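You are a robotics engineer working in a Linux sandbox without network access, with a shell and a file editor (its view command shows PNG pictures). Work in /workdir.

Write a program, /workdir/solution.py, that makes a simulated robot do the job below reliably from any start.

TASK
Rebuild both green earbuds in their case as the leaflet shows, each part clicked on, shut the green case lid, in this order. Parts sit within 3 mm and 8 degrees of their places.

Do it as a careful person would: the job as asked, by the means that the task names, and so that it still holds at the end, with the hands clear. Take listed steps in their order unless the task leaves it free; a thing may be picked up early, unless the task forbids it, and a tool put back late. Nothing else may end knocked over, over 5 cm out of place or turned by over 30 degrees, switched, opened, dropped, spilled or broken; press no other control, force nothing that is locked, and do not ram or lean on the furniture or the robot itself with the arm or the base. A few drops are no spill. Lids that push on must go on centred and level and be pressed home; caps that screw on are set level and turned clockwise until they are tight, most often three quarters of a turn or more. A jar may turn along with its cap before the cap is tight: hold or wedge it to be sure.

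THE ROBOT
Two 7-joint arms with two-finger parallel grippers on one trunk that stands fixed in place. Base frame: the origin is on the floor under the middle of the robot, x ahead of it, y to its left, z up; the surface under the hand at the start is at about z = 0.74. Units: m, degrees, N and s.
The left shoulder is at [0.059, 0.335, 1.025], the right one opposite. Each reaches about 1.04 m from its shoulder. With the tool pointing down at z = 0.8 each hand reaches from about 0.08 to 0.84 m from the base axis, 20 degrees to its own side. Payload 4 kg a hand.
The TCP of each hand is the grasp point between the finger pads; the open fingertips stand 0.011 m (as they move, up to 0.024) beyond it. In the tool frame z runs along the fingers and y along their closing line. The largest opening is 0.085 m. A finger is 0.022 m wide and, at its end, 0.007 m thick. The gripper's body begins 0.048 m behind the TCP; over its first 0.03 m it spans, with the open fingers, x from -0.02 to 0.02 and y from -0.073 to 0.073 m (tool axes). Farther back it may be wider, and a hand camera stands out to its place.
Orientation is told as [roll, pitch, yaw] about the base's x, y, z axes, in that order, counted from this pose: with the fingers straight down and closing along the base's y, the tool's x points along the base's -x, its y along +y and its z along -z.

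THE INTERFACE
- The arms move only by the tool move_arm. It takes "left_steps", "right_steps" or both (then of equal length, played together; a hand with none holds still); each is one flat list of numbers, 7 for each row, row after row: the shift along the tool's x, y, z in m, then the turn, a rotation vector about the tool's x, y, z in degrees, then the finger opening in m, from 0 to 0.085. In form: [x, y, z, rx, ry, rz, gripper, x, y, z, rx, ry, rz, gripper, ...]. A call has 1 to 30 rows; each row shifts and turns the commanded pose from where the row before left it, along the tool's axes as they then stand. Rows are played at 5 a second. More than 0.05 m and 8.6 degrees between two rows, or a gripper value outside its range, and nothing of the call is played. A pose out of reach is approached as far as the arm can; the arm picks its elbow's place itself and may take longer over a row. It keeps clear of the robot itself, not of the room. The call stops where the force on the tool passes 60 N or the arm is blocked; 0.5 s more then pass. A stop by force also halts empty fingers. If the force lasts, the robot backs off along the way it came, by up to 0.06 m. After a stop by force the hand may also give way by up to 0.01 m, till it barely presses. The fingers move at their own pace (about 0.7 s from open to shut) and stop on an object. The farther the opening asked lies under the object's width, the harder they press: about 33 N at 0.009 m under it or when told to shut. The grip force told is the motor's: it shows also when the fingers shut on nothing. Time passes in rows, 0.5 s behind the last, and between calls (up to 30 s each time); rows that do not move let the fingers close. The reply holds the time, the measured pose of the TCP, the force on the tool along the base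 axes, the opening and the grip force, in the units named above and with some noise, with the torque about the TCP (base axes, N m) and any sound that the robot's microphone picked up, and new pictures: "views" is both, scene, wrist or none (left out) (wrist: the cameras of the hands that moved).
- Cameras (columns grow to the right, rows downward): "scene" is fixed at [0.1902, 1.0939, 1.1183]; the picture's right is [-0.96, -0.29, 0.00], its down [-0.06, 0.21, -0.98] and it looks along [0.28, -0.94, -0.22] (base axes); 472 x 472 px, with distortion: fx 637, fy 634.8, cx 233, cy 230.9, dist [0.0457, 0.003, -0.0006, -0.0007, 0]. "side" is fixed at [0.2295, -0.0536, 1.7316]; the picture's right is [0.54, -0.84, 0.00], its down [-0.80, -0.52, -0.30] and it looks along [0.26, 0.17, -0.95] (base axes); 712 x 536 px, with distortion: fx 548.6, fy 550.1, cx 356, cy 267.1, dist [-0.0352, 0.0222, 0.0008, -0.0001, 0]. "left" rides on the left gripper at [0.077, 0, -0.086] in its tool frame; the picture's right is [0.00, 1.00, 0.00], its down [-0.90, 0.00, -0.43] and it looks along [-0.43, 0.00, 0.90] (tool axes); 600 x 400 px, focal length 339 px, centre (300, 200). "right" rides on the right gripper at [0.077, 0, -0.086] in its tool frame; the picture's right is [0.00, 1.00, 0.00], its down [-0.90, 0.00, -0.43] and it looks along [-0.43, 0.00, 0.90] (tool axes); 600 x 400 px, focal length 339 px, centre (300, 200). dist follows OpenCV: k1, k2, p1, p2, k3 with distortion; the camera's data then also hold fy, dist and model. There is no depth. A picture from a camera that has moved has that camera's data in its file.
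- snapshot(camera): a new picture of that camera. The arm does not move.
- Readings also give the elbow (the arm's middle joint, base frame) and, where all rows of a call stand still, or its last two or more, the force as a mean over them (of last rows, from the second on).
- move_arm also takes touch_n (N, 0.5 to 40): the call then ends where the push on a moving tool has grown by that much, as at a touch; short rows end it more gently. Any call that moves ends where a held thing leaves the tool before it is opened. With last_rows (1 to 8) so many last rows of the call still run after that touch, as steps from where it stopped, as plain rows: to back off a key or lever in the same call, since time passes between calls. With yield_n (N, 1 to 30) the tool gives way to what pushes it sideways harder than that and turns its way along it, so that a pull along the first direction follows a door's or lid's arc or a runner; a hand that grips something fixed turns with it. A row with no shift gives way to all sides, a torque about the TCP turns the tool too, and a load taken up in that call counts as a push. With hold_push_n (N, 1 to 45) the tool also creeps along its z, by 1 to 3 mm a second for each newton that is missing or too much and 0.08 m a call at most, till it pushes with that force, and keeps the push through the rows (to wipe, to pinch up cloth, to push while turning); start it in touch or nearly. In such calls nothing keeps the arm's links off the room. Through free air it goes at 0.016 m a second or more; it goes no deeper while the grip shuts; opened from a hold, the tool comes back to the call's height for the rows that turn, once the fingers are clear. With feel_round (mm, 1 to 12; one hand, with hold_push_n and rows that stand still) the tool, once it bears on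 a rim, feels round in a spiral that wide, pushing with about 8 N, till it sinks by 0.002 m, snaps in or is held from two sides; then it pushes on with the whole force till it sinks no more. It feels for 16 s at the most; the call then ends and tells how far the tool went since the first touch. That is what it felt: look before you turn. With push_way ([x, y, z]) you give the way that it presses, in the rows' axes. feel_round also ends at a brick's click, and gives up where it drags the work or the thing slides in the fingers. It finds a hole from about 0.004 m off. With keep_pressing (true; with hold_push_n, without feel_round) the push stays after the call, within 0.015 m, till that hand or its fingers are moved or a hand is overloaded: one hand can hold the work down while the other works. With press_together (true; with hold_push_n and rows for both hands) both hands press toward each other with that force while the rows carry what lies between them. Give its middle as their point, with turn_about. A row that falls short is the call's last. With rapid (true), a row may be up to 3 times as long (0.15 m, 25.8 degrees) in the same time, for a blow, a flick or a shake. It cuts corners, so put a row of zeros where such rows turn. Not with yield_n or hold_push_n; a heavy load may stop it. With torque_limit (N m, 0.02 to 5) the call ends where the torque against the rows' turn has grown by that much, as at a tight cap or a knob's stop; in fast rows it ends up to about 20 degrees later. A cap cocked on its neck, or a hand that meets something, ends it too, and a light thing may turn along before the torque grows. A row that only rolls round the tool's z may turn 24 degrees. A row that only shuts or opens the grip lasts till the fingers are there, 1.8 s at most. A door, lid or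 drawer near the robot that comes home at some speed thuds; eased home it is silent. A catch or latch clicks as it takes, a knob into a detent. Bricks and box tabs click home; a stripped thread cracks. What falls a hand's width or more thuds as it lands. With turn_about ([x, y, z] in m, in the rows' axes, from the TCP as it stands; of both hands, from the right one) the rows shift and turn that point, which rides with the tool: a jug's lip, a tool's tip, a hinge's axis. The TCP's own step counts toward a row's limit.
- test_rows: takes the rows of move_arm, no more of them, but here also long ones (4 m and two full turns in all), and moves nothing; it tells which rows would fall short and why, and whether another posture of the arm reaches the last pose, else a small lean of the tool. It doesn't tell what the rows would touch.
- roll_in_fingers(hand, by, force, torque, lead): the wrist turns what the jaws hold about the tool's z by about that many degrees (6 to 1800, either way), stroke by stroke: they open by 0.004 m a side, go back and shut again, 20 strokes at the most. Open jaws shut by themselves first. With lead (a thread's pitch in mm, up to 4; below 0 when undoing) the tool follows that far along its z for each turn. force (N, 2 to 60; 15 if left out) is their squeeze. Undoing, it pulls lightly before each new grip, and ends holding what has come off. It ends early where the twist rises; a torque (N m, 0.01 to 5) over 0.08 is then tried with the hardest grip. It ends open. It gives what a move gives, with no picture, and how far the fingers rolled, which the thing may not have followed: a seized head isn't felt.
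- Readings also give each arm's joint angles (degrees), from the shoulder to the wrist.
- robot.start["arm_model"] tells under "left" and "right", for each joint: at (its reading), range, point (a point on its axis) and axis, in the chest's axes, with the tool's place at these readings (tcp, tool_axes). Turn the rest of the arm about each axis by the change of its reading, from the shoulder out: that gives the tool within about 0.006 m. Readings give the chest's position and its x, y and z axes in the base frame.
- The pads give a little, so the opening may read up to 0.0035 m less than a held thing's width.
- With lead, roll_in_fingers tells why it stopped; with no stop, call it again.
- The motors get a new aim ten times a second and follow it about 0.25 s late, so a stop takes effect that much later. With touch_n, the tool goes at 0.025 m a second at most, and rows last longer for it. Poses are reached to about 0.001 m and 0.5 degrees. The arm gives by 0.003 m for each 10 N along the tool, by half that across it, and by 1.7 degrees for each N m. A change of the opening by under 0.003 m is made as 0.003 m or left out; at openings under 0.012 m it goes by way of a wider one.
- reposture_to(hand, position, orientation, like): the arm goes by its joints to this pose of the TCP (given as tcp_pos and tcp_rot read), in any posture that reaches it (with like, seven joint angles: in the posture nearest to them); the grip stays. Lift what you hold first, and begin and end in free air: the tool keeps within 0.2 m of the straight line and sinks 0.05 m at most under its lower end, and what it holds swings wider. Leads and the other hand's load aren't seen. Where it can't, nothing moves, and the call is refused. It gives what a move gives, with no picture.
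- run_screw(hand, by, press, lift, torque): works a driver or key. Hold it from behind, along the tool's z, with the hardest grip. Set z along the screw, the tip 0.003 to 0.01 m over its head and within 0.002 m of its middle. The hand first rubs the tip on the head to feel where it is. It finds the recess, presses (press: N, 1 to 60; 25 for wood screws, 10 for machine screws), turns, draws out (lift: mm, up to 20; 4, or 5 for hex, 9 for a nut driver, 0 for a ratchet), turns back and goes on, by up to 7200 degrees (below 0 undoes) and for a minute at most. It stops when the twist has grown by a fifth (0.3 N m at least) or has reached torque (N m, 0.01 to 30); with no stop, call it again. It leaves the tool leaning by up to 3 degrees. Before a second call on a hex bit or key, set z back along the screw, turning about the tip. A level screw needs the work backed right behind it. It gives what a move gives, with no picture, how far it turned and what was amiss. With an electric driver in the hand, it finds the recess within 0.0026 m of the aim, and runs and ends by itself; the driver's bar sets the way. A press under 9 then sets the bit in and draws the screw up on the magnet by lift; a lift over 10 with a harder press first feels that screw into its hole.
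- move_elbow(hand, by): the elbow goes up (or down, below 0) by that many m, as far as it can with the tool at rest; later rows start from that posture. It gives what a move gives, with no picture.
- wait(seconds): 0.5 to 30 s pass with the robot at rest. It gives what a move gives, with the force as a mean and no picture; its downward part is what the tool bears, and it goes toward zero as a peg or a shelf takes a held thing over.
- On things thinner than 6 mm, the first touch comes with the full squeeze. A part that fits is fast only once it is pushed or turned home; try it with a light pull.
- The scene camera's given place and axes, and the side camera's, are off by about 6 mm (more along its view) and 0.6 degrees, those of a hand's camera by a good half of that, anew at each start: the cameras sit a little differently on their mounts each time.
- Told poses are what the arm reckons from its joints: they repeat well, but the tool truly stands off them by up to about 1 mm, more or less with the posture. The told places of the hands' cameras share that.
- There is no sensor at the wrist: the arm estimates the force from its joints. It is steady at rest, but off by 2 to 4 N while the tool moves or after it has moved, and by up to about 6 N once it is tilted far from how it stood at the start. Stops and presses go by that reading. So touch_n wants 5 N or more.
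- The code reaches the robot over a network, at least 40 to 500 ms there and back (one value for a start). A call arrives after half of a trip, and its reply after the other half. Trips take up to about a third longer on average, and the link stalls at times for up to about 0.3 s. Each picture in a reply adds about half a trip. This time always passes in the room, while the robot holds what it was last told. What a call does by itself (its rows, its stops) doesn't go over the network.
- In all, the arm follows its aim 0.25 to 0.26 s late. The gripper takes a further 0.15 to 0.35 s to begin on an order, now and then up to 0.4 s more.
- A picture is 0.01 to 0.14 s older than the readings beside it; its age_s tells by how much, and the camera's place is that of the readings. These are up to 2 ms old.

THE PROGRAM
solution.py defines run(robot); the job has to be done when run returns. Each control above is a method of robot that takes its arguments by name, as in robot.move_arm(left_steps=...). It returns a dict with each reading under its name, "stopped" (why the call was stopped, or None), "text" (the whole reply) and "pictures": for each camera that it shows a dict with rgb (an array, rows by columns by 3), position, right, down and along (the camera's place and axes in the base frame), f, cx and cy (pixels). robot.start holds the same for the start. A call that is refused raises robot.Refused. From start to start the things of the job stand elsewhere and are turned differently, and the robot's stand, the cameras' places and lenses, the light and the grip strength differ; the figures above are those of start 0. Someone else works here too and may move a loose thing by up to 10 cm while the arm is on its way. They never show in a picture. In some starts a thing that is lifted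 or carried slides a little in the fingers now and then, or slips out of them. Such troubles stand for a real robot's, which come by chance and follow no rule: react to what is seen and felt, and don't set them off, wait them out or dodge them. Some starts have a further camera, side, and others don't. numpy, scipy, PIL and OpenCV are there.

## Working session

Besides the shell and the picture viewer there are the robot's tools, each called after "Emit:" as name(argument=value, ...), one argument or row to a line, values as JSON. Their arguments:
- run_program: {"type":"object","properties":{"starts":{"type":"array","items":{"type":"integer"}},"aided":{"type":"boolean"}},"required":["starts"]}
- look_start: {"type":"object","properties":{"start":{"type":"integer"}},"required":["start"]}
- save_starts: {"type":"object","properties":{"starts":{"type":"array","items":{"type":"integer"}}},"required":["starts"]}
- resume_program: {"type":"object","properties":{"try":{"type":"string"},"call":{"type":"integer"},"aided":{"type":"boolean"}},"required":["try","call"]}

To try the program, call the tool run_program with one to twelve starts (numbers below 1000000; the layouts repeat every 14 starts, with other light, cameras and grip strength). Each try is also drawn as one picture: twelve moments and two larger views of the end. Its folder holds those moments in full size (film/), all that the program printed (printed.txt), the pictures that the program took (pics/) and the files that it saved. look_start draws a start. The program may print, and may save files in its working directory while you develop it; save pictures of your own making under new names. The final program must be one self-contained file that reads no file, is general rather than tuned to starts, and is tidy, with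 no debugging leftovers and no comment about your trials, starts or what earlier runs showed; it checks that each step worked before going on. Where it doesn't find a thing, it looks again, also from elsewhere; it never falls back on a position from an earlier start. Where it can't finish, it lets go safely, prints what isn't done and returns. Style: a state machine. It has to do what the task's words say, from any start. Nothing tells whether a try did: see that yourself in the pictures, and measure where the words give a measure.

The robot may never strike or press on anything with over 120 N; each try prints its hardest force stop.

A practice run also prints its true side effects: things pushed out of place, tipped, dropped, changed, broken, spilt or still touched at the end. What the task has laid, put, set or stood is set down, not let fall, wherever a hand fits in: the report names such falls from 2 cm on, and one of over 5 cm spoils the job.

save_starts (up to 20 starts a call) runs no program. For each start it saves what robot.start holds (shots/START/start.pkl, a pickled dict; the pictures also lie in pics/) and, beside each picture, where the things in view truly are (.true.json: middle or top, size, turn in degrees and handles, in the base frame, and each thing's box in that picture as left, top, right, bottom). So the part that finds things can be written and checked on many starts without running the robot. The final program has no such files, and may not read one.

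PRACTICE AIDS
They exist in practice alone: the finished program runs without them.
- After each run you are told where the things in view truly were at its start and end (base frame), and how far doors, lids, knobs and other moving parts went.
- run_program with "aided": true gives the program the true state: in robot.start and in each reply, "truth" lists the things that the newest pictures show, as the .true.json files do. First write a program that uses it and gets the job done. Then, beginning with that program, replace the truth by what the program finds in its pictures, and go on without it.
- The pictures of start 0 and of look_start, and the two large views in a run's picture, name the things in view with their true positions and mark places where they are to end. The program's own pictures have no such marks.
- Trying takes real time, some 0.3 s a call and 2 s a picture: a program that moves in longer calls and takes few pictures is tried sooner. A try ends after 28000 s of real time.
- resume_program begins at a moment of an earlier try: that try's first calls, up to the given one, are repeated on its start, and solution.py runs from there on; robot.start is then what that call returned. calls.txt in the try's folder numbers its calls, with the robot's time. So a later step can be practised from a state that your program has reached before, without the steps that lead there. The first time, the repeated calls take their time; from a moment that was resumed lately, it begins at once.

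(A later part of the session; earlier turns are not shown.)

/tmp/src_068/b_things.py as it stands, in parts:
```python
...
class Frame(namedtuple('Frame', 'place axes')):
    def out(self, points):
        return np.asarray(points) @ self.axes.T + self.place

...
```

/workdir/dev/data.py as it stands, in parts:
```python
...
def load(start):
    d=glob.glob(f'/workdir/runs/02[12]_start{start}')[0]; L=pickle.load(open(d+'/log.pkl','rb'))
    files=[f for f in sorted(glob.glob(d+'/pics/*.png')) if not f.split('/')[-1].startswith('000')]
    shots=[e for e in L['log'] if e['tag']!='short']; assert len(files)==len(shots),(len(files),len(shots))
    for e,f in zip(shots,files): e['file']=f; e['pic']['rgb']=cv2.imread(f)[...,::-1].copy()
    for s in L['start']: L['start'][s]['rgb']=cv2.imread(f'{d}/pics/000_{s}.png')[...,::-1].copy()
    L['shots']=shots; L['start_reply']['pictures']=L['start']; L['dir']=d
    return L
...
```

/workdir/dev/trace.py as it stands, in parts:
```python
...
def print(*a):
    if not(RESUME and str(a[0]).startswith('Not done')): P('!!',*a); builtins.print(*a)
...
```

View /workdir/runs/069_start210/film.png

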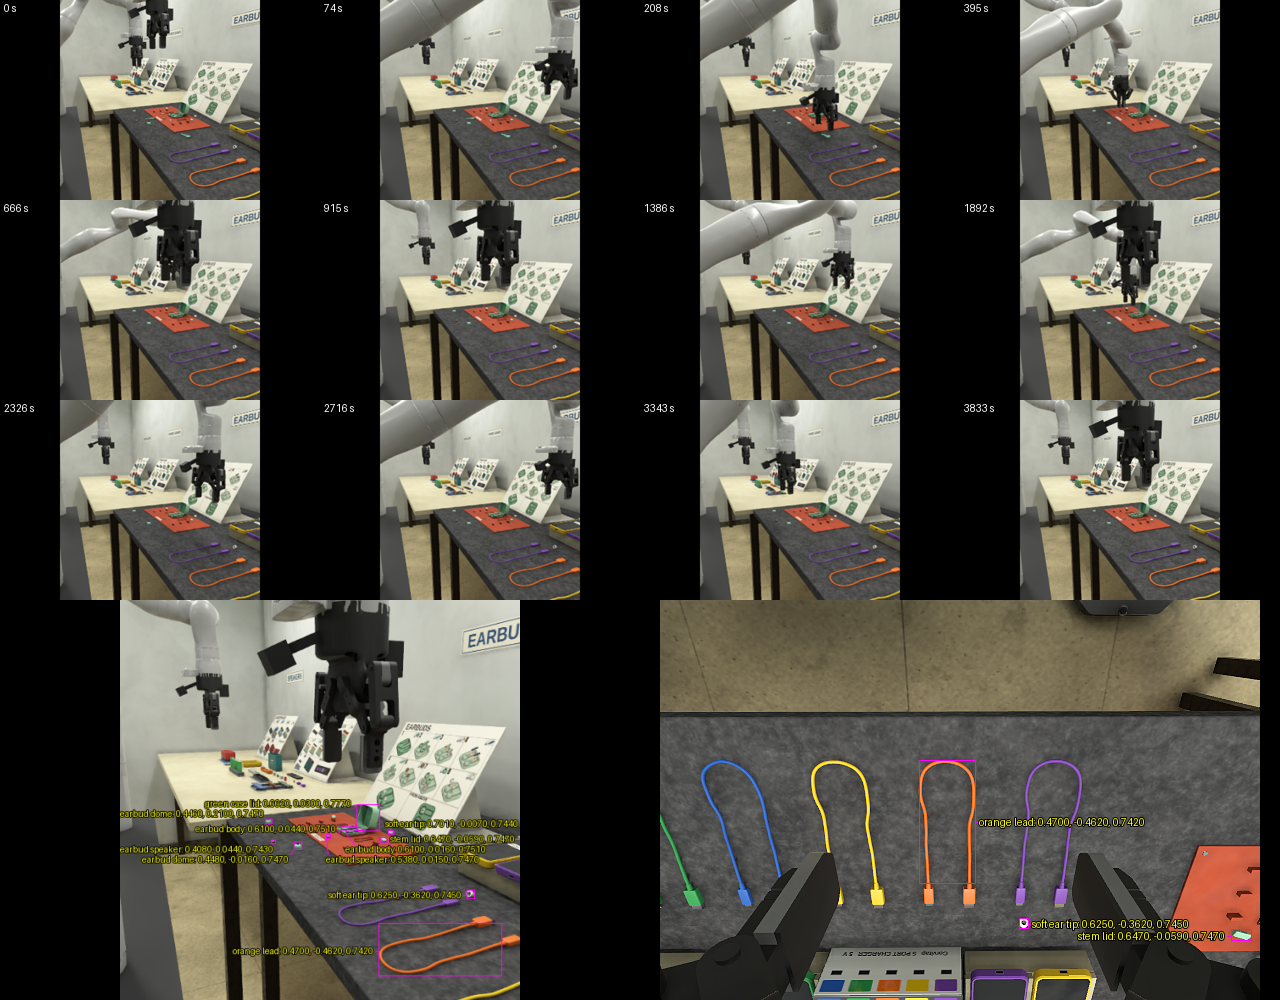

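```bash
cd /workdir && ls runs/069_start210 runs/069_start209 && ls runs/069_start210/pics | wc -l && sed -n 1,5p runs/069_start210/calls.txt | cut -c1-250 && cat dev/pk.py && cat src/c_see.py | sed -n 1,330p
```

```text
runs/069_start209:
calls.txt
film
film.png
pics
printed.txt
solution.py

runs/069_start210:
calls.txt
film
film.png
pics
printed.txt
solution.py
1652
1 1.3 s move_arm
2 2.2 s move_arm
3 5.6 s move_arm
4 7.7 s move_arm
5 8.5 s move_arm
"""pk.py RUN cx,cy(mm) half n n n ... -> v/a.png, crops round a base-frame point; pictures by file number"""
import sys,glob,json,cv2,numpy as np
d='/workdir/runs/'+sys.argv[1]+'/pics/'; c=np.array([*map(float,sys.argv[2].split(',')),753.])/1000; ims=[]
for n in sys.argv[4:]:
    f=glob.glob(d+'%03d_*.png'%int(n))[0]; j=json.load(open(f[:-3]+'json')); v=c-j['position']
    z=v@j['along']; p=(j['cx']+j['f']*(v@j['right'])/z,j['cy']+j['f']*(v@j['down'])/z); h=int(j['f']*float(sys.argv[3])/1000/z)
    im=cv2.resize(cv2.getRectSubPix(cv2.imread(f),(2*h,2*h),p),(240,240),interpolation=cv2.INTER_CUBIC); cv2.putText(im,n,(4,14),0,0.5,(0,255,255),1); ims.append(im)
ims+=[ims[0]*0]*(-len(ims)%5)
cv2.imwrite('/workdir/v/a.png',np.vstack([np.hstack(ims[i:i+5]) for i in range(0,len(ims),5)]))


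# ---------------------------------------------------------------------------------------- seeing

FOCUS, CENTRE = 339.2, np.array([299.5, 199.5])
ALL_PIXELS = np.dstack(np.meshgrid(np.arange(600), np.arange(400)))
END_REACH = np.arange(-4.5, 4.5, 0.1)
MAT_COLOUR, BENCH_COLOUR = np.array([170.0, 77.0, 55.0]), np.array([70.0, 70.0, 70.0])


def grown(mask, radius):
    """The mask dilated by radius, or eroded if that is below 0."""
    disc = cv2.getStructuringElement(cv2.MORPH_ELLIPSE, (2 * abs(radius) + 1,) * 2)
    return (cv2.dilate if radius > 0 else cv2.erode)(mask.astype(np.uint8), disc) > 0


def blobs(mask, least):
    """The connected pieces of a mask with at least that many cells, largest first."""
    count, labels, stats, _ = cv2.connectedComponentsWithStats(mask.astype(np.uint8))
    order = sorted(range(1, count), key=lambda i: -stats[i, cv2.CC_STAT_AREA])
    return [labels == i for i in order if stats[i, cv2.CC_STAT_AREA] >= least]


def sampled(image, pixels):
    return cv2.remap(image, pixels.astype(np.float32), None, cv2.INTER_LINEAR)


def to_pixels(seen):
    return CENTRE + FOCUS * seen[..., :2] / np.maximum(seen[..., 2:], 5.0)


def coverage(rgb, core):
    """The share of each pixel that the colour of the core covers, against what lies round it."""
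    def mean_over(mask):
        weight = cv2.GaussianBlur(mask.astype(np.float32), (0, 0), 2.0)
        return cv2.GaussianBlur(rgb * mask[..., None], (0, 0), 2.0) / (weight[..., None] + 1e-9)

    inner, outer = grown(core, -1), grown(core, 1)
    own = mean_over(inner + np.float32(0.05) * core)
    other = mean_over(~grown(core, 2) + np.float32(0.02) * ~core)
    share = np.sum((rgb - other) * (own - other), 2) / (np.sum((own - other) ** 2, 2) + 1)
    return np.where(grown(core, -2), 1, np.clip(share, 0, 1) * grown(outer, 1))


class Shot:
    """A picture of a hand's camera, with the place that it was taken from."""

    def __init__(self, hand, picture=None):
        picture = picture or hand.picture()
        self.rgb = picture['rgb'].astype(np.float32)
        axes = picture_axes(picture) @ hand.told_lens_axes.T
        self.tool = Frame(hand.tcp + TIP * axes[:, 2], axes)
        self.lens = Frame(self.tool.out(hand.lens_place), axes @ hand.lens_axes)
        self.opening = hand.opening
        self.hidden = np.zeros(self.rgb.shape[:2], bool)
        for side in (-1, 1):
            inner, back = self.opening / 2, drawn_back(self.opening)
            for half, outer, near, far in ((PAD_HALF, PAD_THICK, 0, 38), (15, 34, 33, 60), (21, 34, 48, 85)):
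                corners = product((-half, half), (side * inner, side * (inner + outer)), (-back - near, -back - far))
                self.hidden |= self.outline(self.tool.out(list(corners)))
        self.hidden = grown(self.hidden, 1)

    def pixels(self, points):
        return to_pixels(self.lens.into(points))

    def outline(self, points):
        mask = np.zeros(self.rgb.shape[:2], np.uint8)
        hull = cv2.convexHull(np.round(16 * self.pixels(points)).astype(np.int32))
        return cv2.fillConvexPoly(mask, hull, 1, shift=4) > 0

    def ground(self, pixels, height):
        rays = np.concatenate([(pixels - CENTRE) / FOCUS, np.ones_like(pixels[..., :1])], -1) @ self.lens.axes.T
        return self.lens.place + rays * (height - self.lens.place[2]) / np.minimum(rays[..., 2:], -0.05)

    def shows(self, points):
        return sampled((~self.hidden).astype(np.float32), self.pixels(points)[None])[0] > 0.99

    def sort_colours(self, bench, gloss=True):
        """Evens out light and colour cast against the mat and the bench, then tells the colours apart.

        With gloss, pale spots amid green count as its highlights.
        """
        off_mat = (np.abs(bench.mat.into(self.ground(ALL_PIXELS, MAT_TOP))[..., :2]) - MAT_SIZE / 2).max(2)
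        ratio = self.rgb / np.where(off_mat[..., None] < 0, MAT_COLOUR, BENCH_COLOUR)
        plain = ~self.hidden & (np.abs(np.log(ratio + 1e-3)).max(2) < 0.4) & (off_mat < 200)
        gain = np.median(ratio[plain], 0) if plain.sum() > 500 else np.ones(3)
        glare = np.clip((self.rgb.max(2, keepdims=True) - 235) / 20, 0, 1)
        self.even = (self.rgb / (gain + glare * (gain.mean() - gain))).astype(np.float32)
        red, green, blue = cv2.split(cv2.GaussianBlur(self.even, (0, 0), 0.6))
        greenness = (green - red) / (green + red + 20)
        yellowness = green - blue - 0.25 * (red - green)
        is_green = (greenness > 0.05) & (yellowness > 5)
        is_green |= gloss & grown(grown(is_green, 6), -6) & (green > 150) & (greenness > -0.05)
        is_gold = (yellowness > 20) & ~grown(is_green, 2)
        is_blue = (yellowness < -16) & (green < 150)
        coloured = is_green | is_gold | is_blue
        is_grey = (greenness > -0.12) & ~coloured
        is_pale = is_grey & (green > 112) & ~grown(is_green, 1)
        is_dark = is_grey & (green <= 112)
        is_blue |= (green < 70) & (blue > 0.6 * red + 4) & (off_mat < -2)
        self.cores = [is_green, is_green, is_gold, is_blue, is_pale, is_dark, is_gold | is_grey & (green > 80), is_grey]

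        lid = grown(self.outline(bench.case.out(LID)), 2)
        shapes = [bench.case.out(np.vstack([CASE_RING, CASE_RING - 6 * UP]))]
        case = grown(sum(map(self.outline, shapes + [part.frame.out(part.kind.hull) for part in bench.built])), 2)
        prints = grown(sum(self.outline(bench.mat.out(points)) for points in PRINTS), 2) & ~coloured
        covered = self.hidden | lid
        self.blind = [covered | case] * 2 + [covered] * 2 + [covered | prints] * 4
        floor = np.where(is_grey | coloured | is_blue, is_dark & (off_mat > -3), off_mat < 5)
        self.things = ~(floor | covered | case | prints)
        self.bounds = [[np.broadcast_to(bound, covered.shape) for bound in (-1.0, 1.0)]] * len(self.cores)
        return self

    def compare(self, earlier):
        """Lets only what is new since an earlier picture count. Green on green shows by catching more light."""
        def blurred(image, width):
            return cv2.GaussianBlur(image, (0, 0), width)

        new, old = (np.log(blurred(shot.even, 0.7) + 15) for shot in (self, earlier))
        pixels = earlier.pixels(self.ground(ALL_PIXELS, RIM_TOP))
        old = cv2.remap(old, pixels.astype(np.float32), None, cv2.INTER_CUBIC, borderMode=cv2.BORDER_REPLICATE)
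        green = self.cores[GREEN] & earlier.cores[GREEN]
        rise = new - old - np.median((new - old)[green], 0)
        blur = 0.6 * np.hypot(*np.gradient(old, axis=(0, 1)))
        rise = np.sign(rise) * np.maximum(np.abs(rise) - blurred(blur, 0.7), 0)
        lit = rise[..., 1] - 0.8 * np.minimum(blurred(rise[..., 1], 5.0), 0)
        tint = np.ptp(blurred(rise, 0.8), axis=2)
        lit = np.minimum(np.maximum(lit / 0.05 - 0.5, tint / 0.1 - 1), 1)
        changed = np.clip(np.abs(rise).max(2) / 0.04 - 1, -1, 1)
        least = self.bounds[0][0]
        self.bounds = [(np.minimum(tint / 0.11 - 1, 0.2), changed)] * len(self.cores)
        self.bounds[GREEN], self.bounds[SHADED_GREEN] = (least, lit), (least, np.clip(lit, 0, 0.5))
        self.blind[GREEN] = self.blind[SHADED_GREEN] = self.hidden
        return self

    def evidence(self, point):
        """For each colour, from -1 to 1, how well the pixels round the point show it; 0 where they cannot tell."""
        half = int(FOCUS * 48 / np.linalg.norm(point - self.lens.place))
        corner = np.clip(self.pixels(point) - half, 0, np.array(self.hidden.shape[::-1]) - 8).astype(int)
        window = np.s_[corner[1]:corner[1] + 2 * half, corner[0]:corner[0] + 2 * half]
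        layers = []
        for core, (least, most), blind in zip(self.cores, self.bounds, self.blind):
            layer = np.clip(2 * coverage(self.even[window], core[window]) - 1, least[window], most[window])
            layers.append(cv2.GaussianBlur((layer * ~blind[window]).astype(np.float32), (0, 0), 0.7))
        return Evidence(self.lens, corner - 1, np.pad(layers, ((0, 0), (1, 1), (1, 1))))

    def sort_things(self):
        """Splits what is not floor into blobs that may be parts, large things, and scraps of either at an edge."""
        edge = grown(np.pad(self.hidden[1:-1, 1:-1], 1, constant_values=True), 2)
        small, large, cut = [], np.zeros_like(edge), np.zeros_like(edge)
        for blob in blobs(grown(grown(self.things, 1), -1), 20):
            if np.ptp(self.ground(np.argwhere(blob)[:, ::-1], MAT_TOP), axis=0).max() > 85:
                large |= blob
            elif (blob & edge).any():
                cut |= blob
            else:
                small.append(blob)
        return small, large, cut


Evidence = namedtuple('Evidence', 'lens corner layers')
Part = namedtuple('Part', 'kind frame score match studied', defaults=[False])


def strongest_edges(rgb, pixels, normals, reach):
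    """Where, and how strongly, the colour changes most along each normal."""
    steps = np.arange(-reach - 1, reach + 1.01, 0.25)
    lines = pixels[:, None] + steps[:, None] * normals[:, None]
    along = normals[:, None, ::-1] * [-1, 1]
    profile = sum(sampled(rgb, lines + k * along) for k in (-1, 0, 1)) / 3
    change = gaussian_filter1d(np.linalg.norm(profile[:, 8:] - profile[:, :-8], axis=2), 1.5, axis=1)
    steps, rows = steps[4:-4], np.arange(len(pixels))
    peak = np.argmax(change * np.exp(-(steps / reach) ** 2 / 2), 1)
    for _ in range(4):
        peak = np.clip(peak, 1, len(steps) - 2)
        before, best, after = (change[rows, peak + k] for k in (-1, 0, 1))
        bend = np.minimum(2 * (before - 2 * best + after), -1e-6)
        found = steps[peak] + 0.25 * np.clip((before - after) / bend, -1, 1)
        peak = peak + np.argmax([before, best, after], 0) - 1
    return pixels + found[:, None] * normals, best


def fit_edges(shots, drawn, values, reaches, trust):
    """Finds the values at which the edges drawn(shot, values) lie on those of the pictures.

    An edge is a pair of pixels close together. Also gives the share of the edges that were found.
    """
    start = values
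    for reach in reaches:
        targets = []
        for shot in shots:
            pixels, onward = drawn(shot, values)
            normals = unit(onward - pixels)[:, ::-1] * [1, -1]
            found, strength = strongest_edges(shot.rgb, pixels, normals, reach)
            targets.append((shot, found, normals * np.clip(strength / 40, 0, 1)[:, None]))

        def misses(trial):
            return np.concatenate([np.sum((drawn(shot, trial)[0] - found) * normals, 1)
                                   for shot, found, normals in targets] + [(trial - start) * trust])

        values = least_squares(misses, values, loss='cauchy', f_scale=reach / 6).x
    weights = np.concatenate([np.linalg.norm(normals, axis=1) for _, _, normals in targets])
    return values, np.mean((np.abs(misses(values)[:len(weights)]) < 0.7 * weights) & (weights > 0.25))


def finger_edges(opening):
    """Points on the outline of the finger pads, and points just beside them, in the tool's frame."""
    inner, outer, tip = opening / 2 + 0.09, opening / 2 + 6.59, -4.03 - drawn_back(opening)
    top, half = tip - 33.95, 11.04
    lines = [((half, inner + 1.5, tip), (half, outer, tip), 5), ((half, outer, tip), (half, outer + 0.12, top), 14),
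             ((-11, inner, tip - 2), (-11, inner, top), 14), ((half, inner + 2, top), (half, outer, top), 4)]
    shares = [np.linspace(0.12, 0.88, count)[:, None] for _, _, count in lines]
    return [np.vstack([(np.add(a, (share + ahead) * np.subtract(b, a))) * [1, side, 1]
                       for (a, b, _), share in zip(lines, shares) for side in (-1, 1)]) for ahead in (0, 0.01)]


def fit_lens(hand, shots):
    """Corrects the camera's mount until the fingers show where they are."""
    def mount(values):
        return Frame(hand.lens_place + values[3:], hand.lens_axes @ spin('xyz', values[:3]))

    def drawn(shot, values):
        return [to_pixels(mount(values).into(points)) for points in finger_edges(shot.opening)]

    shifts = np.array(list(product(np.arange(-6, 6.1, 0.75), np.arange(-6, 6.1, 0.75), np.arange(-15, 15.1, 1.5))))
    lined_up = 0
    for shot in shots:
        redness = cv2.GaussianBlur(np.clip(shot.rgb[..., 0] - shot.rgb[..., 1], 20, 50), (0, 0), 2.0)
        seen = mount(np.zeros(6)).into(finger_edges(shot.opening)[0])
        lined_up += sampled(np.hypot(*np.gradient(redness)), to_pixels(seen - shifts[:, None])).sum(1)
    start = np.r_[0, 0, 0, hand.lens_axes @ shifts[np.argmax(lined_up)]]
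    values, share = fit_edges(shots, drawn, start, (5, 4, 3, 2, 2), np.repeat([0.5, 0.03], 3))
    return mount(values), share


def fit_outline(shots, ring, guess, reaches, keep):
    """The frame on the bench in which the kept points of a ring lie on edges of the pictures."""
    ends = ring, ring + 0.02 * (np.roll(ring, -1, 0) - np.roll(ring, 1, 0))
    kept = {shot: keep & shot.shows(guess.out(ring)) for shot in shots}

    def drawn(shot, values):
        return [shot.pixels(on_bench(*values).out(points[kept[shot]])) for points in ends]

    shots = [shot for shot in shots if kept[shot].sum() > 8]
    if not shots:
        return guess, 0.0
    values, share = fit_edges(shots, drawn, np.array([*guess.place[:2], guess.yaw]), reaches, 0.02)
    return on_bench(*values), share


def red_patch(shot):
    """The outline on the bench of the largest red patch of a picture, if there is one."""
    red, green, blue = cv2.split(cv2.GaussianBlur(shot.rgb, (0, 0), 1.0))
    for patch in blobs((red > 1.6 * green + 5) & (red > 1.6 * blue) & (green < 2.2 * blue), 2500):
        return shot.ground(np.argwhere(patch)[::7, ::-1], MAT_TOP)[:, :2].astype(np.float32)


def agreement(kind, places, turns, views, skip=1):
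    """The area, in square mm a view, that speaks for each pose less that which speaks against it; and their sum."""
    score, area = 0.0, 0.0
    points, normals = kind.points[::skip], skip * kind.normals[::skip]
    skyward = np.clip(2.5 * turns[:, 2].astype(np.float32) @ unit(normals).T - 0.75, 0, 1)
    weights = np.where(kind.metal[::skip], skyward, np.float32(1))
    colours = kind.colours[::skip] + ((kind.colours[::skip] == GREEN) & (skyward < 0.3))
    for lens, corner, layers in views:
        axes = np.swapaxes(lens.axes.T @ turns, 1, 2).astype(np.float32)
        seen = points @ axes + lens.into(places).astype(np.float32)[:, None]
        eyes = np.einsum('kij,ki->kj', turns, unit(lens.place - places)).astype(np.float32)
        facing = weights * np.maximum(eyes @ normals.T, 0)
        pixels = np.clip(to_pixels(seen) - corner, 0, np.array(layers.shape[:0:-1]) - 1)
        pixels[..., 1] += colours * layers.shape[1]
        shown = facing * sampled(layers.reshape(-1, layers.shape[2]), pixels)
        score, area = score + shown.sum(1), area + np.abs(shown).sum(1)
    return score / len(views), area / len(views)


def climb(kind, views, poses, start, steps):
    """Betters the values that poses(values) turns into places and turns, until the pictures agree best."""
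    probes = np.vstack([np.zeros(len(start)), np.diag(steps), -np.diag(steps)])

    def cost(scaled):
        places, turns, penalty = poses(start + scaled * steps + probes)
        costs = penalty - agreement(kind, places, turns, views)[0]
        return float(costs[0]), (costs[1:len(start) + 1] - costs[len(start) + 1:]).astype(float) / 2

    best = minimize(cost, np.zeros(len(start)), jac=True, method='L-BFGS-B',
                    options={'maxfun': 40, 'ftol': 1e-4, 'gtol': 0.01, 'maxls': 5})
    places, turns, _ = poses((start + best.x * steps)[None])
    score, area = agreement(kind, places, turns, views)
    return Part(kind, Frame(places[0], turns[0]), -best.fun, score[0] / max(area[0], 15.0))


def lowest(kind, turns):
    return (turns[:, 2] @ kind.hull.T).min(1)


def fit_lying(kind, views, middles, floor, tilt=0.0):
    """The best pose, starting from these middles, for a part that lies on the floor, rolled over by tilt."""
    def poses(values):
        turns = spin('z', values[:, 2:]) @ spin('x', tilt)
        places = np.c_[values[:, :2] - (turns @ kind.middle)[:, :2], floor - lowest(kind, turns)]
        return places, turns, 0.0

    period = kind.symmetry if tilt in (0, 180) else 360
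    trials = np.array([(*middle[:2], yaw) for middle in middles for yaw in np.arange(0, max(period, 1), 20.0)])
    batches = np.array_split(trials, len(trials) // 400 + 1)
    scores = np.concatenate([agreement(kind, *poses(batch)[:2], views[:2], skip=7)[0] for batch in batches])
    start = trials[np.argmax(scores)]
    return climb(kind, views, poses, start, np.array([0.25, 0.25, 1.5]))


def fit_free(part, views, floor, roll=0.0):
    """The best pose near that of the part, however it leans."""
    kind, middle = part.kind, part.frame.out(part.kind.middle)
    axes = part.frame.axes @ spin('x', roll)
    middle[2] = max(middle[2], floor - lowest(kind, axes[None])[0] + (axes @ kind.middle)[2])

    def poses(values):
        turns = axes @ Rotation.from_rotvec(values[:, 3:], degrees=True).as_matrix()
        places = values[:, :3] - turns @ kind.middle
        sunk = np.maximum(floor - 0.3 - places[:, 2] - lowest(kind, turns), 0)
        lean = np.degrees(np.arccos(np.clip(turns[:, 2] @ part.frame.axes[2], -1, 1)))
        return places, turns, 10 * sunk ** 2 + 0.002 * abs(part.score) * np.hypot(lean, 2)

    steps = np.array([0.25, 0.25, 0.35, *np.degrees(0.7 / np.hypot(np.roll(kind.size, 1), np.roll(kind.size, 2)))])
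    return climb(kind, views, poses, np.r_[middle, 0, 0, 0], steps)


def fit_shifted(part, views):
    """The part shifted over the floor as fits best."""
```

```bash
cd /workdir && sed -n 330,561p src/c_see.py
```

```text
    """The part shifted over the floor as fits best."""
    def poses(values):
        return part.frame.place + values @ np.eye(2, 3), np.tile(part.frame.axes, (len(values), 1, 1)), 0.0

    return climb(part.kind, views, poses, np.zeros(2), np.full(2, 0.25))


def end_lines(kind, frame, lens):
    """Two short lines along a part, outward through the ends of its outline as seen from the lens."""
    rows = to_pixels(lens.into(frame.out(kind.hull)))[:, 1]
    ends = kind.hull[[rows.argmin(), rows.argmax()]] * [1, 0, 1]
    return frame.out(ends[:, None] + np.sign(ends[:, None] * [1, 0, 0]) * END_REACH[:, None])


def slide_in_fingers(shot, kind, held):
    """How far toward the camera's far side each end of a held part shows, against the red of the mat."""
    lines = end_lines(kind, shot.tool.carrying(held), shot.lens)
    redness = cv2.blur(shot.even[..., 0] - shot.even[..., 1], (5, 1))
    rises = gaussian_filter1d(sampled(redness, shot.pixels(lines)), 4, axis=1, order=1)
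    return np.where(rises.max(1) > 1.5, END_REACH[rises.argmax(1)] * [-1, 1], np.inf)


def likeliest(fits, known=()):
    """The best fit, with a handicap for lying the wrong way up and for being a third of its kind."""
    def likelihood(fit):
        spare = sum(part.kind is fit.kind for part in known) >= len(WELLS)
        return fit.score - abs(fit.score) * (0.1 * (fit.frame.tilt > 45) + 0.3 * spare)

    return max(fits, key=likelihood)


def middle_of(part):
    return part.frame.out(part.kind.middle)


def around(point, reach):
    ticks = np.arange(-reach, reach + 1, 2.5)
    return point + np.array(list(product(ticks, ticks, (0,))))


def turned_over(part, axis):
    axes = part.frame.axes @ spin(axis, 180)
    return part._replace(frame=Frame(middle_of(part) - axes @ part.kind.middle, axes))


def right_side_up(part, shots):
    """A flat green shell has the same outline either way up; only its hollow side shows shadows."""
    kind = part.kind
    if kind not in (BODY, STEM_LID) or part.frame.tilt > 20:
        return part
    top = part.frame.out(kind.points[unit(kind.normals)[:, 2] > 0.9] * [1, 0.8, 1])
    tones = [np.log(sampled(shot.rgb, shot.pixels(top)[None])[0, :, 1] + 5) for shot in shots]
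    hollow = np.ptp(np.percentile(tones, [8, 92], axis=1), axis=0).mean() > 0.25
    return part if hollow == (kind is BODY) else turned_over(part, 'x')


def lying_fits(mark, views, middles, floor):
    return [fit_lying(kind, views, middles, floor, roll)
            for kind in LEAFLET_ORDER if kind.mark == mark for roll in kind.rolls]


def identify(shot, blob, shots, bench):
    """The part that explains a blob best, in the pictures that show its place."""
    seen = shot.ground(np.argwhere(blob)[:, ::-1], MAT_TOP + 1)
    point = seen.mean(0)
    near = sorted(shots, key=lambda other: (other is not shot, np.linalg.norm(other.lens.place - point)))
    views = [other.evidence(point) for other in near if other.shows(point[None])[0]][:3]
    middles = 3.0 * np.unique(np.round(seen[:, :2] / 3.0), axis=0)
    for mark in (GREEN, BLUE, LIGHT):
        if shot.cores[mark][blob].mean() > 0.2:
            return likeliest(lying_fits(mark, views, middles, bench.floor(point)), bench.built)


def find_parts(shots, bench):
    """All loose parts that the pictures show, the surest first."""
    spots = [(shot, blob, shot.ground(np.argwhere(blob).mean(0)[::-1], MAT_TOP))
             for shot in shots for blob in shot.sort_things()[0]]
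    parts = []
    for shot, blob, point in sorted(spots, key=lambda spot: np.linalg.norm(spot[0].lens.place - spot[2])):
        pixel_area = (np.linalg.norm(shot.lens.place - point) / FOCUS) ** 2
        while bench.clutter.under(point, 7) < BENCH + 18 and shot.shows(point[None])[0]:
            explained = sum((shot.outline(part.frame.out(part.kind.hull)) for part in parts), np.zeros(blob.shape))
            rest = blobs(blob & ~grown(explained, 3), 25 / pixel_area)
            part = rest and identify(shot, rest[0], shots, bench)
            if (not part or part.match < (-0.2 if part.kind is BOARD else 0.18) or abs(part.score) < 1
                    or any(np.linalg.norm(middle_of(part) - middle_of(other)) < 5 for other in parts)):
                break
            parts.append(part)
    return sorted(parts, key=lambda part: bench.blanks_near(middle_of(part)) - part.match)


def examine(part, shots, bench):
    """The part as close pictures show it, and whether it stands upright by itself on an even floor.

    The top of a part on its side is taken to point the way it was last known to.
    """
    point = middle_of(part)
    views, floor = [shot.evidence(point) for shot in shots], bench.floor(point)
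    fits = lying_fits(part.kind.mark, views, around(point, 2.5), floor)
    fits += [fit_lying(part.kind, views, around(point, 12.5), floor, roll) for roll in part.kind.rolls]
    lying = likeliest(fits, [other for other in bench.loose + bench.built if other is not part])
    if np.all(np.abs(bench.relief(without=part).under(lying.frame.out(lying.kind.points), 1) - floor) < 0.1):
        on_its_side = abs(lying.frame.tilt - 90) < 1 and lying.kind is not EAR_TIP
        if on_its_side and lying.frame.axes[:, 2] @ part.frame.axes[:, 2] < 0:
            return turned_over(lying, 'y'), False
        lying = right_side_up(lying, shots)
        return lying, lying.frame.tilt < 1
    fits = [likeliest(fit for fit in fits if fit.kind is lying.kind and abs(fit.frame.tilt - roll) < 1)
            for roll in lying.kind.rolls]
    floor = min(bench.floor(corner) for corner in lying.frame.out(lying.kind.hull))
    leaning = [fit_free(fit, views, floor) for fit in fits]
    leaning += [fit_free(fits[0], views, floor, roll) for roll in (-45, 45)]
    return likeliest(leaning), False


def find_fallen(kind, shots, case, relief, chance):
    """The pose of a part that has come to lie in or by the case, from pictures compared with earlier ones.

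    Poses are drawn by lot, then again and again more closely round the best ones.
    """
    count = 20000
    views = [shot.evidence(case.out([-8, 0, 15])) for shot in shots]
    grid = case.out(list(product(range(-48, 36, 2), range(-44, 45, 2), range(6, 34, 3))))
    seen = [sampled(layers[kind.mark], to_pixels(lens.into(grid))[None] - corner)[0] for lens, corner, layers in views]
    odds = np.maximum(np.mean(seen, 0), 0.01).astype(float) ** 3
    middles = chance.choice(grid, count, p=odds / odds.sum())
    middles += chance.normal(0, 1, (count, 3)) * [kind.size[0] / 5, 3, 1]
    rolls = chance.choice(kind.rolls + (0, 180 if kind is STEM_LID else 0), count)
    angles = np.c_[rolls, np.zeros(count), case.yaw + chance.uniform(-180, 180, count)]
    angles[::2, 2] = case.yaw + chance.normal(0, 8, count // 2) * (1 + 30 * kind.round)
    scatter = np.r_[1, 1, 1, np.degrees(2 / np.hypot(np.roll(kind.size, 1), np.roll(kind.size, 2)))]
    values = np.c_[middles, angles + chance.normal(0, 2, (count, 3)) * scatter[3:]]

    def frames(values):
        turns = spin('xyz', values[..., 3:])
        return Frame(values[..., :3] - turns @ kind.middle, turns)

    def rated(values, skip):
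        places, turns = frames(values)
        points = kind.points[::23] @ np.swapaxes(turns, 1, 2) + places[:, None]
        afloat = np.maximum((points[..., 2] - relief.under(points, 1)).min(1), 0)
        sunk = np.maximum(relief.under(points, 0) - points[..., 2], 0).mean(1)
        shown = agreement(kind, places, turns, views, skip)[0]
        return shown - 0.2 * np.abs(shown) * np.minimum(1 - turns[:, 2, 2], 0.5) - 3 * afloat ** 2 - 30 * sunk

    for width, kept in ((2.0, 400), (1.4, 200), (1.0, 100), (0.7, 50), (0.5, 25), (0.3, 25), (0, 1)):
        scores = np.concatenate([rated(batch, 7 if width > 1 else 3) for batch in np.split(values, len(values) // 500)])
        best = values[np.argsort(-scores)[:kept]]
        values = np.repeat(best, 20, 0) + chance.normal(0, width, (20 * kept, 6)) * scatter
    return Part(kind, frames(best[0]), scores.max(), 1.0)


class Relief:
    """Heights over a grid of square millimetres."""
    SHAPE = (850, 1150)

    def __init__(self, corner, heights):
        self.corner, self.widened = corner, {0: heights.astype(np.float32)}

    def cells(self, points):
        cells = (points[..., :2] - self.corner).astype(int)
        return np.clip(cells[..., 0], 0, self.SHAPE[0] - 1), np.clip(cells[..., 1], 0, self.SHAPE[1] - 1)

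    def plus(self, *clouds):
        heights = self.widened[0].copy()
        for points in clouds:
            np.maximum.at(heights, self.cells(points), points[:, 2].astype(np.float32))
        return Relief(self.corner, heights)

    def under(self, points, margin):
        """The greatest height within the margin round each point."""
        if margin not in self.widened:
            disc = np.hypot(*np.mgrid[-margin:margin + 1, -margin:margin + 1]) < margin + 0.5
            self.widened[margin] = cv2.dilate(self.widened[0], disc.astype(np.uint8))
        return self.widened[margin][self.cells(points)]


class Bench:
    """What is known of the mat, the case, the parts and whatever else is in the way."""

    def __init__(self, mat):
        self.mat, self.case = mat, Frame(mat.out(CASE_ON_MAT), mat.axes)
        self.clutter = Relief(mat.place[:2] - (420, 650), np.full(Relief.SHAPE, BENCH))
        self.loose, self.built = [], []
        self.blanks = []    # places where a close look found no part
        self.mat_points = np.vstack([plate(MAT_SIZE, 0, 0, MAT_TOP - BENCH), fixture_points()])
        self.case_points = case_points()

    def floor(self, point):
        return MAT_TOP if np.all(np.abs(self.mat.into(point)[:2]) < MAT_SIZE / 2) else BENCH

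    def blanks_near(self, point):
        return sum(np.linalg.norm(point - blank) < 30 for blank in self.blanks)

    def is_in_case(self, part):
        return np.all(np.abs(self.case.into(part.frame.out(part.kind.hull))[:, :2]) < CASE_SIZE / 2 - 3, 1).any()

    def relief(self, without=None):
        parts = [part.frame.out(part.kind.points) for part in self.loose + self.built if part is not without]
        return self.clutter.plus(self.mat.out(self.mat_points), self.case.out(self.case_points), *parts)

    def seen_in_strip(self, rows, shots, masks):
        """Which cells of these rows are open floor, and bright, in the nearest view; and which lie before the mat."""
        grid = np.dstack(np.meshgrid(rows, np.arange(Relief.SHAPE[1]), indexing='ij')) + self.clutter.corner
        places = np.dstack([grid, np.full(grid.shape[:2], BENCH)])
        nearest, seen = np.full(grid.shape[:2], np.inf), np.zeros(places.shape, np.float32)
        for shot, mask in zip(shots, masks):
            layers = sampled(mask.astype(np.float32), shot.pixels(places))
            distance = np.where(layers[..., 0] > 0.99, np.linalg.norm(places - shot.lens.place, axis=2), np.inf)
            seen[distance < nearest] = layers[distance < nearest]
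            nearest = np.minimum(nearest, distance)
        on_mat = self.mat.into(places)[..., :2]
        near_mat = (np.abs(on_mat) < MAT_SIZE / 2 + 275).all(2)
        return (seen[..., 1] > 0.5) & near_mat, seen[..., 2] > 0.5, on_mat[..., 0] < -MAT_SIZE[0] / 2

    def map_clutter(self, shots):
        """Guesses heights for all that is not seen to be open floor.

        Thin things lie low, a bright sheet may lean up steeply, other wide things rise at once.
        """
        masks = []
        for shot in shots:
            _, large, cut = shot.sort_things()
            masks.append(np.dstack([~(shot.hidden | cut), ~large, shot.even.min(2) > 95]))
        strips = [self.seen_in_strip(rows, shots, masks) for rows in np.array_split(np.arange(Relief.SHAPE[0]), 5)]
        free, bright, in_front = np.concatenate(strips, axis=1)
        free &= grown(blobs(grown(free, -15), 0)[0], 21)
        wide = grown(grown(~free, -12), 15) & ~free
        sheet = grown(grown(grown(bright, 2), -10), 30) | in_front
        depth = cv2.distanceTransform(wide.astype(np.uint8), cv2.DIST_L2, 5)
        heights = np.minimum(9 + 42 * (wide & ~sheet) + 1.8 * depth, 170)
        self.clutter = Relief(self.clutter.corner, BENCH + ~free * heights)
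```

```bash
cd /workdir && cat > dev/near.py <<'EOF'
"""near.py RUN x,y maxdist -> picture numbers that look at the point from nearer than maxdist"""
import sys,glob,json,numpy as np,os
d='/workdir/runs/'+sys.argv[1]+'/pics/'; c=np.array([*map(float,sys.argv[2].split(',')),747.])/1000; out=[]
for f in sorted(glob.glob(d+'*.json'),key=lambda f:int(os.path.basename(f).split('_')[0])):
    if 'true' in f or 'scene' in f or 'side' in f: continue
    j=json.load(open(f)); v=c-j['position']; z=v@j['along']; p=(j['f']*(v@j['right'])/z,j['f']*(v@j['down'])/z)
    if 0<z and np.linalg.norm(v)<float(sys.argv[3])/1000 and abs(p[0])<280 and abs(p[1])<190: out.append(f"{int(os.path.basename(f).split('_')[0])}{os.path.basename(f).split('_')[1][0]}:{np.linalg.norm(v)*1000:.0f}")
print(' '.join(out))
EOF
python3 dev/near.py 069_start210 542,151 200; ls runs/069_start210/pics | head -12; ls runs/069_start210/pics | sort -n | tail -3
```

```text
88l:152 102l:168 131l:184 136l:178 162l:152 240r:152 285r:181 311r:152 326r:163 330r:135 338r:125 381r:152 494r:152 584l:158 587l:157 591l:159 599r:152 687l:159 690l:158 693l:158 701r:153 788l:159 791l:157 795l:159 803r:153 890l:159 893l:158 896l:159 904r:154 991l:159 994l:158 997l:159 1005r:154 1092l:159 1095l:158 1098l:159 1106r:153 1193l:158 1196l:158 1199l:159 1207r:152 1293l:158 1296l:158 1299l:159 1308r:152 1394l:159 1397l:157 1400l:159 1422r:154 1510l:156 1513l:156 1517l:157 1525r:151 1612l:156 1615l:156 1618l:157 1626r:152 1712l:156 1715l:157 1718l:156 1726r:153 1812l:156 1815l:157 1818l:157 1826r:153 1912l:155 1915l:157 1918l:156 1926r:150 2013l:156 2016l:157 2019l:156 2027r:152 2113l:156 2116l:156 2119l:157 2127r:155 2213l:155 2216l:157 2219l:157 2227r:154 2313l:156 2316l:157 2319l:157 2327r:155 2413l:156 2416l:156 2419l:157 2427r:152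 2513l:156 2516l:157 2519l:157 2527r:152 2612l:155 2615l:157 2618l:157 2626r:155 2712l:157 2715l:156 2718l:157 2726r:154 2812l:156 2815l:157 2818l:156 2826r:154 2911l:156 2914l:156 2917l:157 2926r:152 3011l:155 3014l:157 3017l:157
000_left.json
000_left.png
000_right.json
000_right.png
000_scene.json
000_scene.png
000_side.json
000_side.png
001_left.json
001_left.png
002_right.json
002_right.png
3014_left.png
3017_left.json
3017_left.png
```

```bash
cd /workdir && python3 - <<'EOF'
import glob,json,os,numpy as np
d='/workdir/runs/069_start210/pics/'
fs=sorted([f for f in glob.glob(d+'*.json') if 'true' not in f and 'scene' not in f and 'side' not in f],key=lambda f:int(os.path.basename(f).split('_')[0]))
print(len(fs))
out=[]
for f in fs:
    n=int(os.path.basename(f).split('_')[0])
    if not (15<n<60 or 520<n<800 or 1380<n<1520): continue
    j=json.load(open(f)); p=np.array(j['position']); a=np.array(j['along']); g=p+a*(0.744-p[2])/a[2]
    out.append(f"{n}{os.path.basename(f).split('_')[1][0]}({g[0]*1000:.0f},{g[1]*1000:.0f},h{(p[2]-.74)*1000:.0f})")
print(' '.join(out))
EOF
python3 dev/pk.py 069_start210 542,151 22 88 330 338 584 587 591 687 690 693 1394 1397 1400 1510 1513 1517
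```

```text
824
18l(528,114,h186) 20l(597,146,h241) 23l(625,75,h329) 25l(592,-54,h260) 33r(526,-52,h186) 37r(526,-52,h186) 40r(526,-52,h186) 43r(594,-82,h240) 45r(621,-12,h329) 48r(588,119,h259) 51r(459,-80,h260) 55r(588,-80,h260) 58r(719,-79,h259) 521r(720,-300,h260) 524r(547,-10,h298) 527r(690,-11,h300) 530r(1097,-6,h299) 534r(548,-200,h301) 537r(688,-200,h299) 540r(877,-200,h300) 543r(550,-371,h299) 546r(690,-370,h300) 549r(880,-371,h300) 556l(461,142,h261) 559l(591,142,h261) 563l(721,143,h260) 566l(549,262,h300) 569l(690,263,h300) 572l(880,263,h300) 575l(551,72,h300) 578l(690,73,h300) 581l(969,72,h301) 584l(596,212,h152) 587l(594,94,h152) 591l(523,153,h142) 599r(598,99,h149) 602r(655,30,h209) 605r(597,-40,h150) 610r(460,-81,h260) 613r(590,-80,h260) 617r(720,-81,h259) 620r(459,-300,h259) 623r(590,-300,h259) 626r(719,-300,h259) 629r(548,-10,h300) 632r(689,-10,h300) 635r(1100,-8,h300) 638r(549,-200,h299) 641r(688,-201,h299) 644r(880,-198,h300) 647r(550,-371,h299) 651r(690,-370,h300) 654r(879,-368,h300) 659l(460,143,h259) 662l(590,141,h261) 665l(722,143,h261) 668l(549,262,h300) 671l(690,263,h300) 674l(880,264,h300) 677l(550,72,h301) 680l(690,72,h300) 683l(971,76,h300) 687l(596,213,h153) 690l(595,94,h153) 693l(523,154,h141) 701r(597,99,h150) 704r(656,30,h210) 707r(596,-40,h150) 712r(460,-80,h259) 715r(590,-81,h259) 719r(719,-81,h259) 722r(460,-301,h260) 725r(590,-300,h259) 728r(721,-300,h261) 731r(549,-10,h298) 734r(689,-11,h300) 737r(1101,-11,h300) 740r(550,-202,h300) 743r(687,-200,h299) 746r(877,-201,h301) 749r(550,-369,h297) 752r(690,-371,h299) 755r(877,-371,h299) 761l(461,142,h260) 764l(591,142,h260) 767l(720,141,h260) 770l(550,263,h301) 773l(689,262,h300) 776l(880,262,h300) 779l(551,72,h300) 782l(690,72,h300) 785l(969,74,h300) 788l(595,213,h153) 791l(594,95,h152) 795l(522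,155,h141) 1382l(880,264,h301) 1385l(551,73,h300) 1388l(690,71,h301) 1391l(972,72,h301) 1394l(595,214,h153) 1397l(594,94,h152) 1400l(523,154,h141) 1422r(597,100,h152) 1425r(656,30,h209) 1428r(597,-40,h150) 1433r(459,-81,h260) 1436r(589,-80,h260) 1440r(721,-79,h260) 1443r(459,-300,h260) 1446r(590,-301,h260) 1449r(720,-300,h259) 1452r(548,-11,h300) 1455r(689,-10,h300) 1458r(1099,-8,h300) 1461r(549,-200,h299) 1464r(689,-202,h299) 1467r(878,-201,h300) 1470r(549,-368,h298) 1473r(689,-371,h299) 1476r(879,-369,h300) 1483l(462,143,h260) 1486l(591,143,h260) 1489l(720,143,h259) 1492l(550,261,h300) 1495l(689,263,h301) 1498l(879,263,h300) 1501l(551,72,h300) 1504l(690,72,h300) 1507l(970,72,h300) 1510l(595,210,h150) 1513l(595,91,h150) 1517l(522,151,h139)
```

View /workdir/v/a.png

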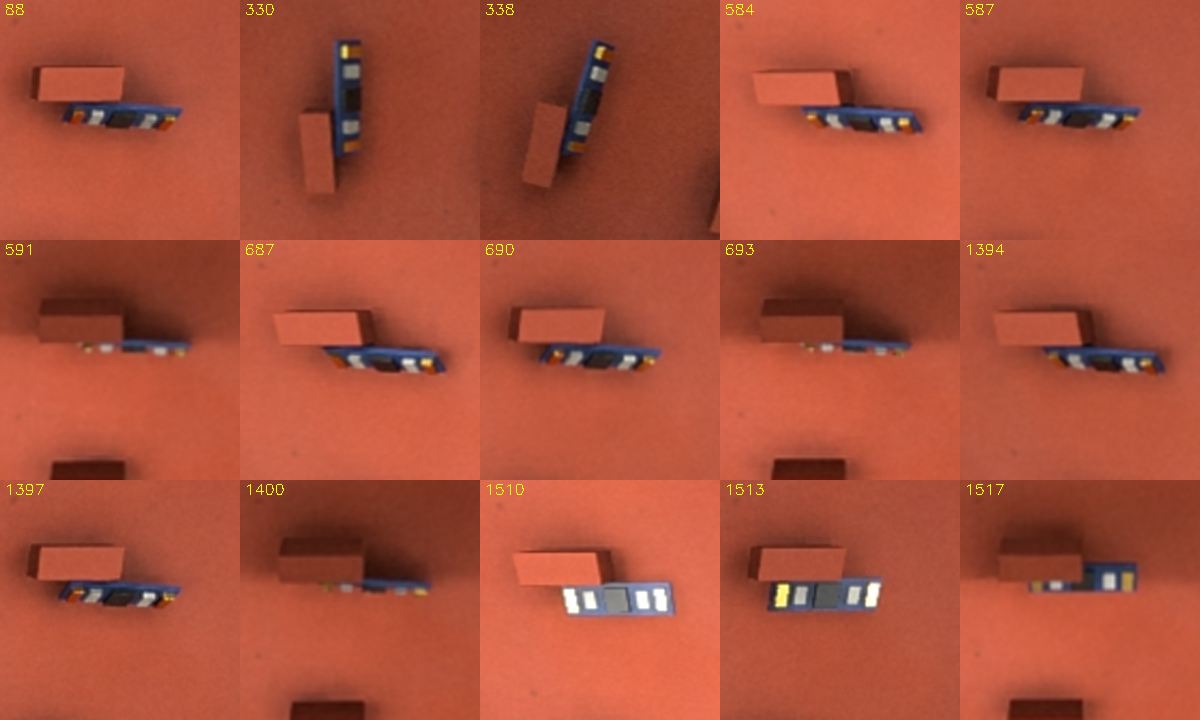

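```bash
cd /workdir && ls dev; cat runs/069_start210/pics/584_left.json | head -c 600; echo; ls runs/069_start210/pics | grep png | sort -n | head -22 | tr '\n' ' '; sed -n 120,150p src/b_things.py; sed -n 1,75p src/d_plan.py
```

```text
ba.py
base.py
build.sh
cal.pkl
cal.py
collect.py
crop.py
d1.py
d2.py
d3.py
data.py
e1.py
e2.py
e3.py
e4.py
e5.py
f.sh
f1.py
f2.py
fing.py
fing2.py
fx.pkl
glob_fit.py
gx0.pkl
gx1.pkl
hts.py
lay.py
log.sh
m1.py
mos.py
near.py
off.py
p1.py
p2.py
p3.py
pk.py
prep.py
rep.py
resume.py
solution_069.py
st.sh
sub.py
sum.sh
t1.py
t10.py
t11.py
t12.py
t13.py
t2.py
t20.py
t21.py
t22.py
t3.py
t4.py
t5.py
t6.py
t7.py
t8.py
t9.py
trace.py
x0.npy
x_board.py
x_can.py
x_drop.py
x_feel.py
x_flip.py
x_grip.py
x_lid.py
x_peck.py
x_pull.py
x_pull2.py
x_pull3.py
x_settle.py
x_stress.py
x_wig.py
{"position": [0.5251, 0.212, 0.8916], "right": [-0.0022, 1.0, -0.001], "down": [0.9008, 0.0023, 0.4343], "along": [0.4343, 0.0, -0.9008], "f": 339.2, "cx": 300.0, "cy": 200.0, "age_s": 0.051}
000_left.png 000_right.png 000_scene.png 000_side.png 001_left.png 002_right.png 006_left.png 011_left.png 014_left.png 018_left.png 020_left.png 023_left.png 025_left.png 033_right.png 037_right.png 040_right.png 043_right.png 045_right.png 048_right.png 051_right.png 055_right.png 058_right.png 

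def stem_lid_shape():
    return solid((20.2, 5.3), [(0, 0, SHADED_GREEN), (0.6, 0, GREEN), (1.5, 0, GREEN), (2, 1.5, GREEN), (2, 5, GREEN),
                               (1.3, 5.8, GREEN), (0, 6, GREEN)])


def speaker_shape():
    return solid((0, 0), [(0, 0, STEEL), (6.1, 0, STEEL), (6.1, 6.3, STEEL), (5.1, 6.3, COPPER), (0, 6.3, COPPER)])


def dome_shape():
    return solid((0, 0), [(0, 0, GREEN), (8.9, 0, GREEN), (8.9, 2.2, GREEN), (8.5, 5.7, GREEN), (6.9, 8.7, GREEN),
                          (4.4, 10.7, GREEN), (2.8, 11.3, GREY), (2.8, 12.5, GREY), (0, 12.5, GREY)])


def ear_tip_shape():
    return solid((0, 0), [(0, 0, DARK), (2.6, 0, PALE), (5.3, 0, PALE), (6.2, 2.7, PALE), (5.9, 5, PALE),
                          (4.8, 6.8, PALE), (3.0, 8.1, PALE), (1.8, 8.5, DARK), (0, 8.5, DARK)])


class Kind:
    """A sort of part. Its origin lies under the spot where it is gripped, its x runs along it.

    Rolls are the tilts at which it can lie on a floor: upright first, then best on its side.
    """

    def __init__(self, name, patches, symmetry, rolls, seat, recipe):
        self.name, self.symmetry, self.rolls, self.seat, self.recipe = name, symmetry, rolls, seat, recipe
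        self.points = patches[:, :3].astype(np.float32)
        self.normals = patches[:, 3:6].astype(np.float32)


# -------------------------------------------------------------------------------------- planning

CARRY = 38.0                # height of the fingertips over the bench on the way
GATE = np.array([-75.0, 0.0, CARRY])    # in front of the case, in its frame
ROUND_THE_CASE = [(-80, 0, 0), (-80, 95, 0), (-80, -95, 0), (15, 105, 0), (15, -105, 0), (100, 105, 0), (100, -105, 0)]
OVER_LID = BENCH + 92
LID_ANGLES = (LID_OPEN, 90, 75, 60, 45, 30, 20, 10, 5)
WIDE_BERTH, CLOSE_BERTH = 7, 4
SIDESTEPS = [np.zeros(3)] + [spin('z', yaw) @ [reach, 0, 0] for reach in (6, 13) for yaw in range(0, 360, 45)]
PITCHES = (-44, -35, -22, -12, 0, 12, 22, 35, 48, 56, 62)

Grip = namedtuple('Grip', 'hand pose opening squeeze floor lift held')


@lru_cache(64)
def hand_points(opening, fingers=True):
    """The hand as a stack of level slices, in the tool's frame."""
    half = opening / 2
    slices = [(0, -11, 11, half + 7), (4, -11, 11, half + 13), (18, -11, 11, half + 14)] * fingers
    slices += [(33, -13, 13, half + 20), (47, -15, 15, half + 31), (68, -20, 20, max(half + 31, 55)), (88, -20, 20, 71),
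               (98, 30, 95, 48), (102, -46, 46, 66), (103, -58, -46, 22), (150, -58, 95, 55), (220, -50, 50, 50)]
    return np.array([(x, y, -height) for height, low, high, side in slices
                     for x in np.linspace(low, high, int((high - low) / 9) + 2)
                     for y in np.linspace(-side, side, int(side / 4.5) + 2)])


@lru_cache(64)
def pad_points(width, opening):
    """The ends and edges of both fingers, all the way from open to shut on a part, in the tool's frame."""
    pad, rib = (0, PAD_HALF, width / 2, PAD_THICK), (4, 9.5, opening / 2 + PAD_THICK, FINGER_THICK)
    points = []
    for start, half_width, inner, outer in (pad, rib):
        profile = [(x, start) for x in np.linspace(-half_width, half_width, 15)]
        profile += list(product((-half_width, half_width), np.arange(start + 1.5, 33, 2.2)))
        points += [(x, side * y, -height) for x, height in profile for side in (-1, 1)
                   for y in np.arange(opening / 2 + outer, inner, -1.6)]
    return np.array(points)


def keeps_off(relief, points, margin):
    return np.all(points[..., 2] > relief.under(points, margin) + margin, axis=-1)


def is_clear(relief, cloud, pose, margin=WIDE_BERTH):
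    return keeps_off(relief, tool_at(pose).out(cloud), margin)


def find_route(hand, start, goal, cloud, relief, case):
    """Poses that lead up from start, clear of everything and as low as may be, to a pose over the goal."""
    corners, legs = case.out(ROUND_THE_CASE), {}

    def passable(a, b, margin):
        key = (*a, *b, margin)
        if key not in legs:
            legs[key] = all((hand.reaches(pose) or np.linalg.norm((pose - start)[:2]) < 40)
                            and is_clear(relief, cloud, pose, margin) for pose in [a, b] + between(a, b, 8.0))
        return legs[key]

    for rise, margin in [*product((CARRY, 48), (WIDE_BERTH, CLOSE_BERTH)), *product((65, 90, 130, 185), (WIDE_BERTH,))]:
        height = BENCH + rise
        firsts = [shifted(at_least(start, height), sidestep) for sidestep in SIDESTEPS]
        first = next((pose for pose in firsts if is_clear(relief, cloud, pose, margin)), firsts[0])
        last = at_least(goal, height)
        early, late = ([pose_at([*corner[:2], height], *end[3:]) for corner in corners] for end in (start, goal))
        detours = [[early[a], late[a], late[b]] for a, b in product(range(len(corners)), repeat=2)]
        detours += [[early[a], early[b], late[b]] for a, b in product(range(len(corners)), repeat=2) if a != b]
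        routes = [np.array([first, *detour, last]) for detour in [[]] + detours]
        for route in sorted(routes, key=lambda route: np.linalg.norm(np.diff(route[:, :3], axis=0), axis=1).sum()):
            if all(passable(a, b, margin) for a, b in zip(route, route[1:])):
                return [route[0]] + [b for a, b in zip(route, route[1:]) if np.abs(a - b).max() > 0.1]
    return None
```

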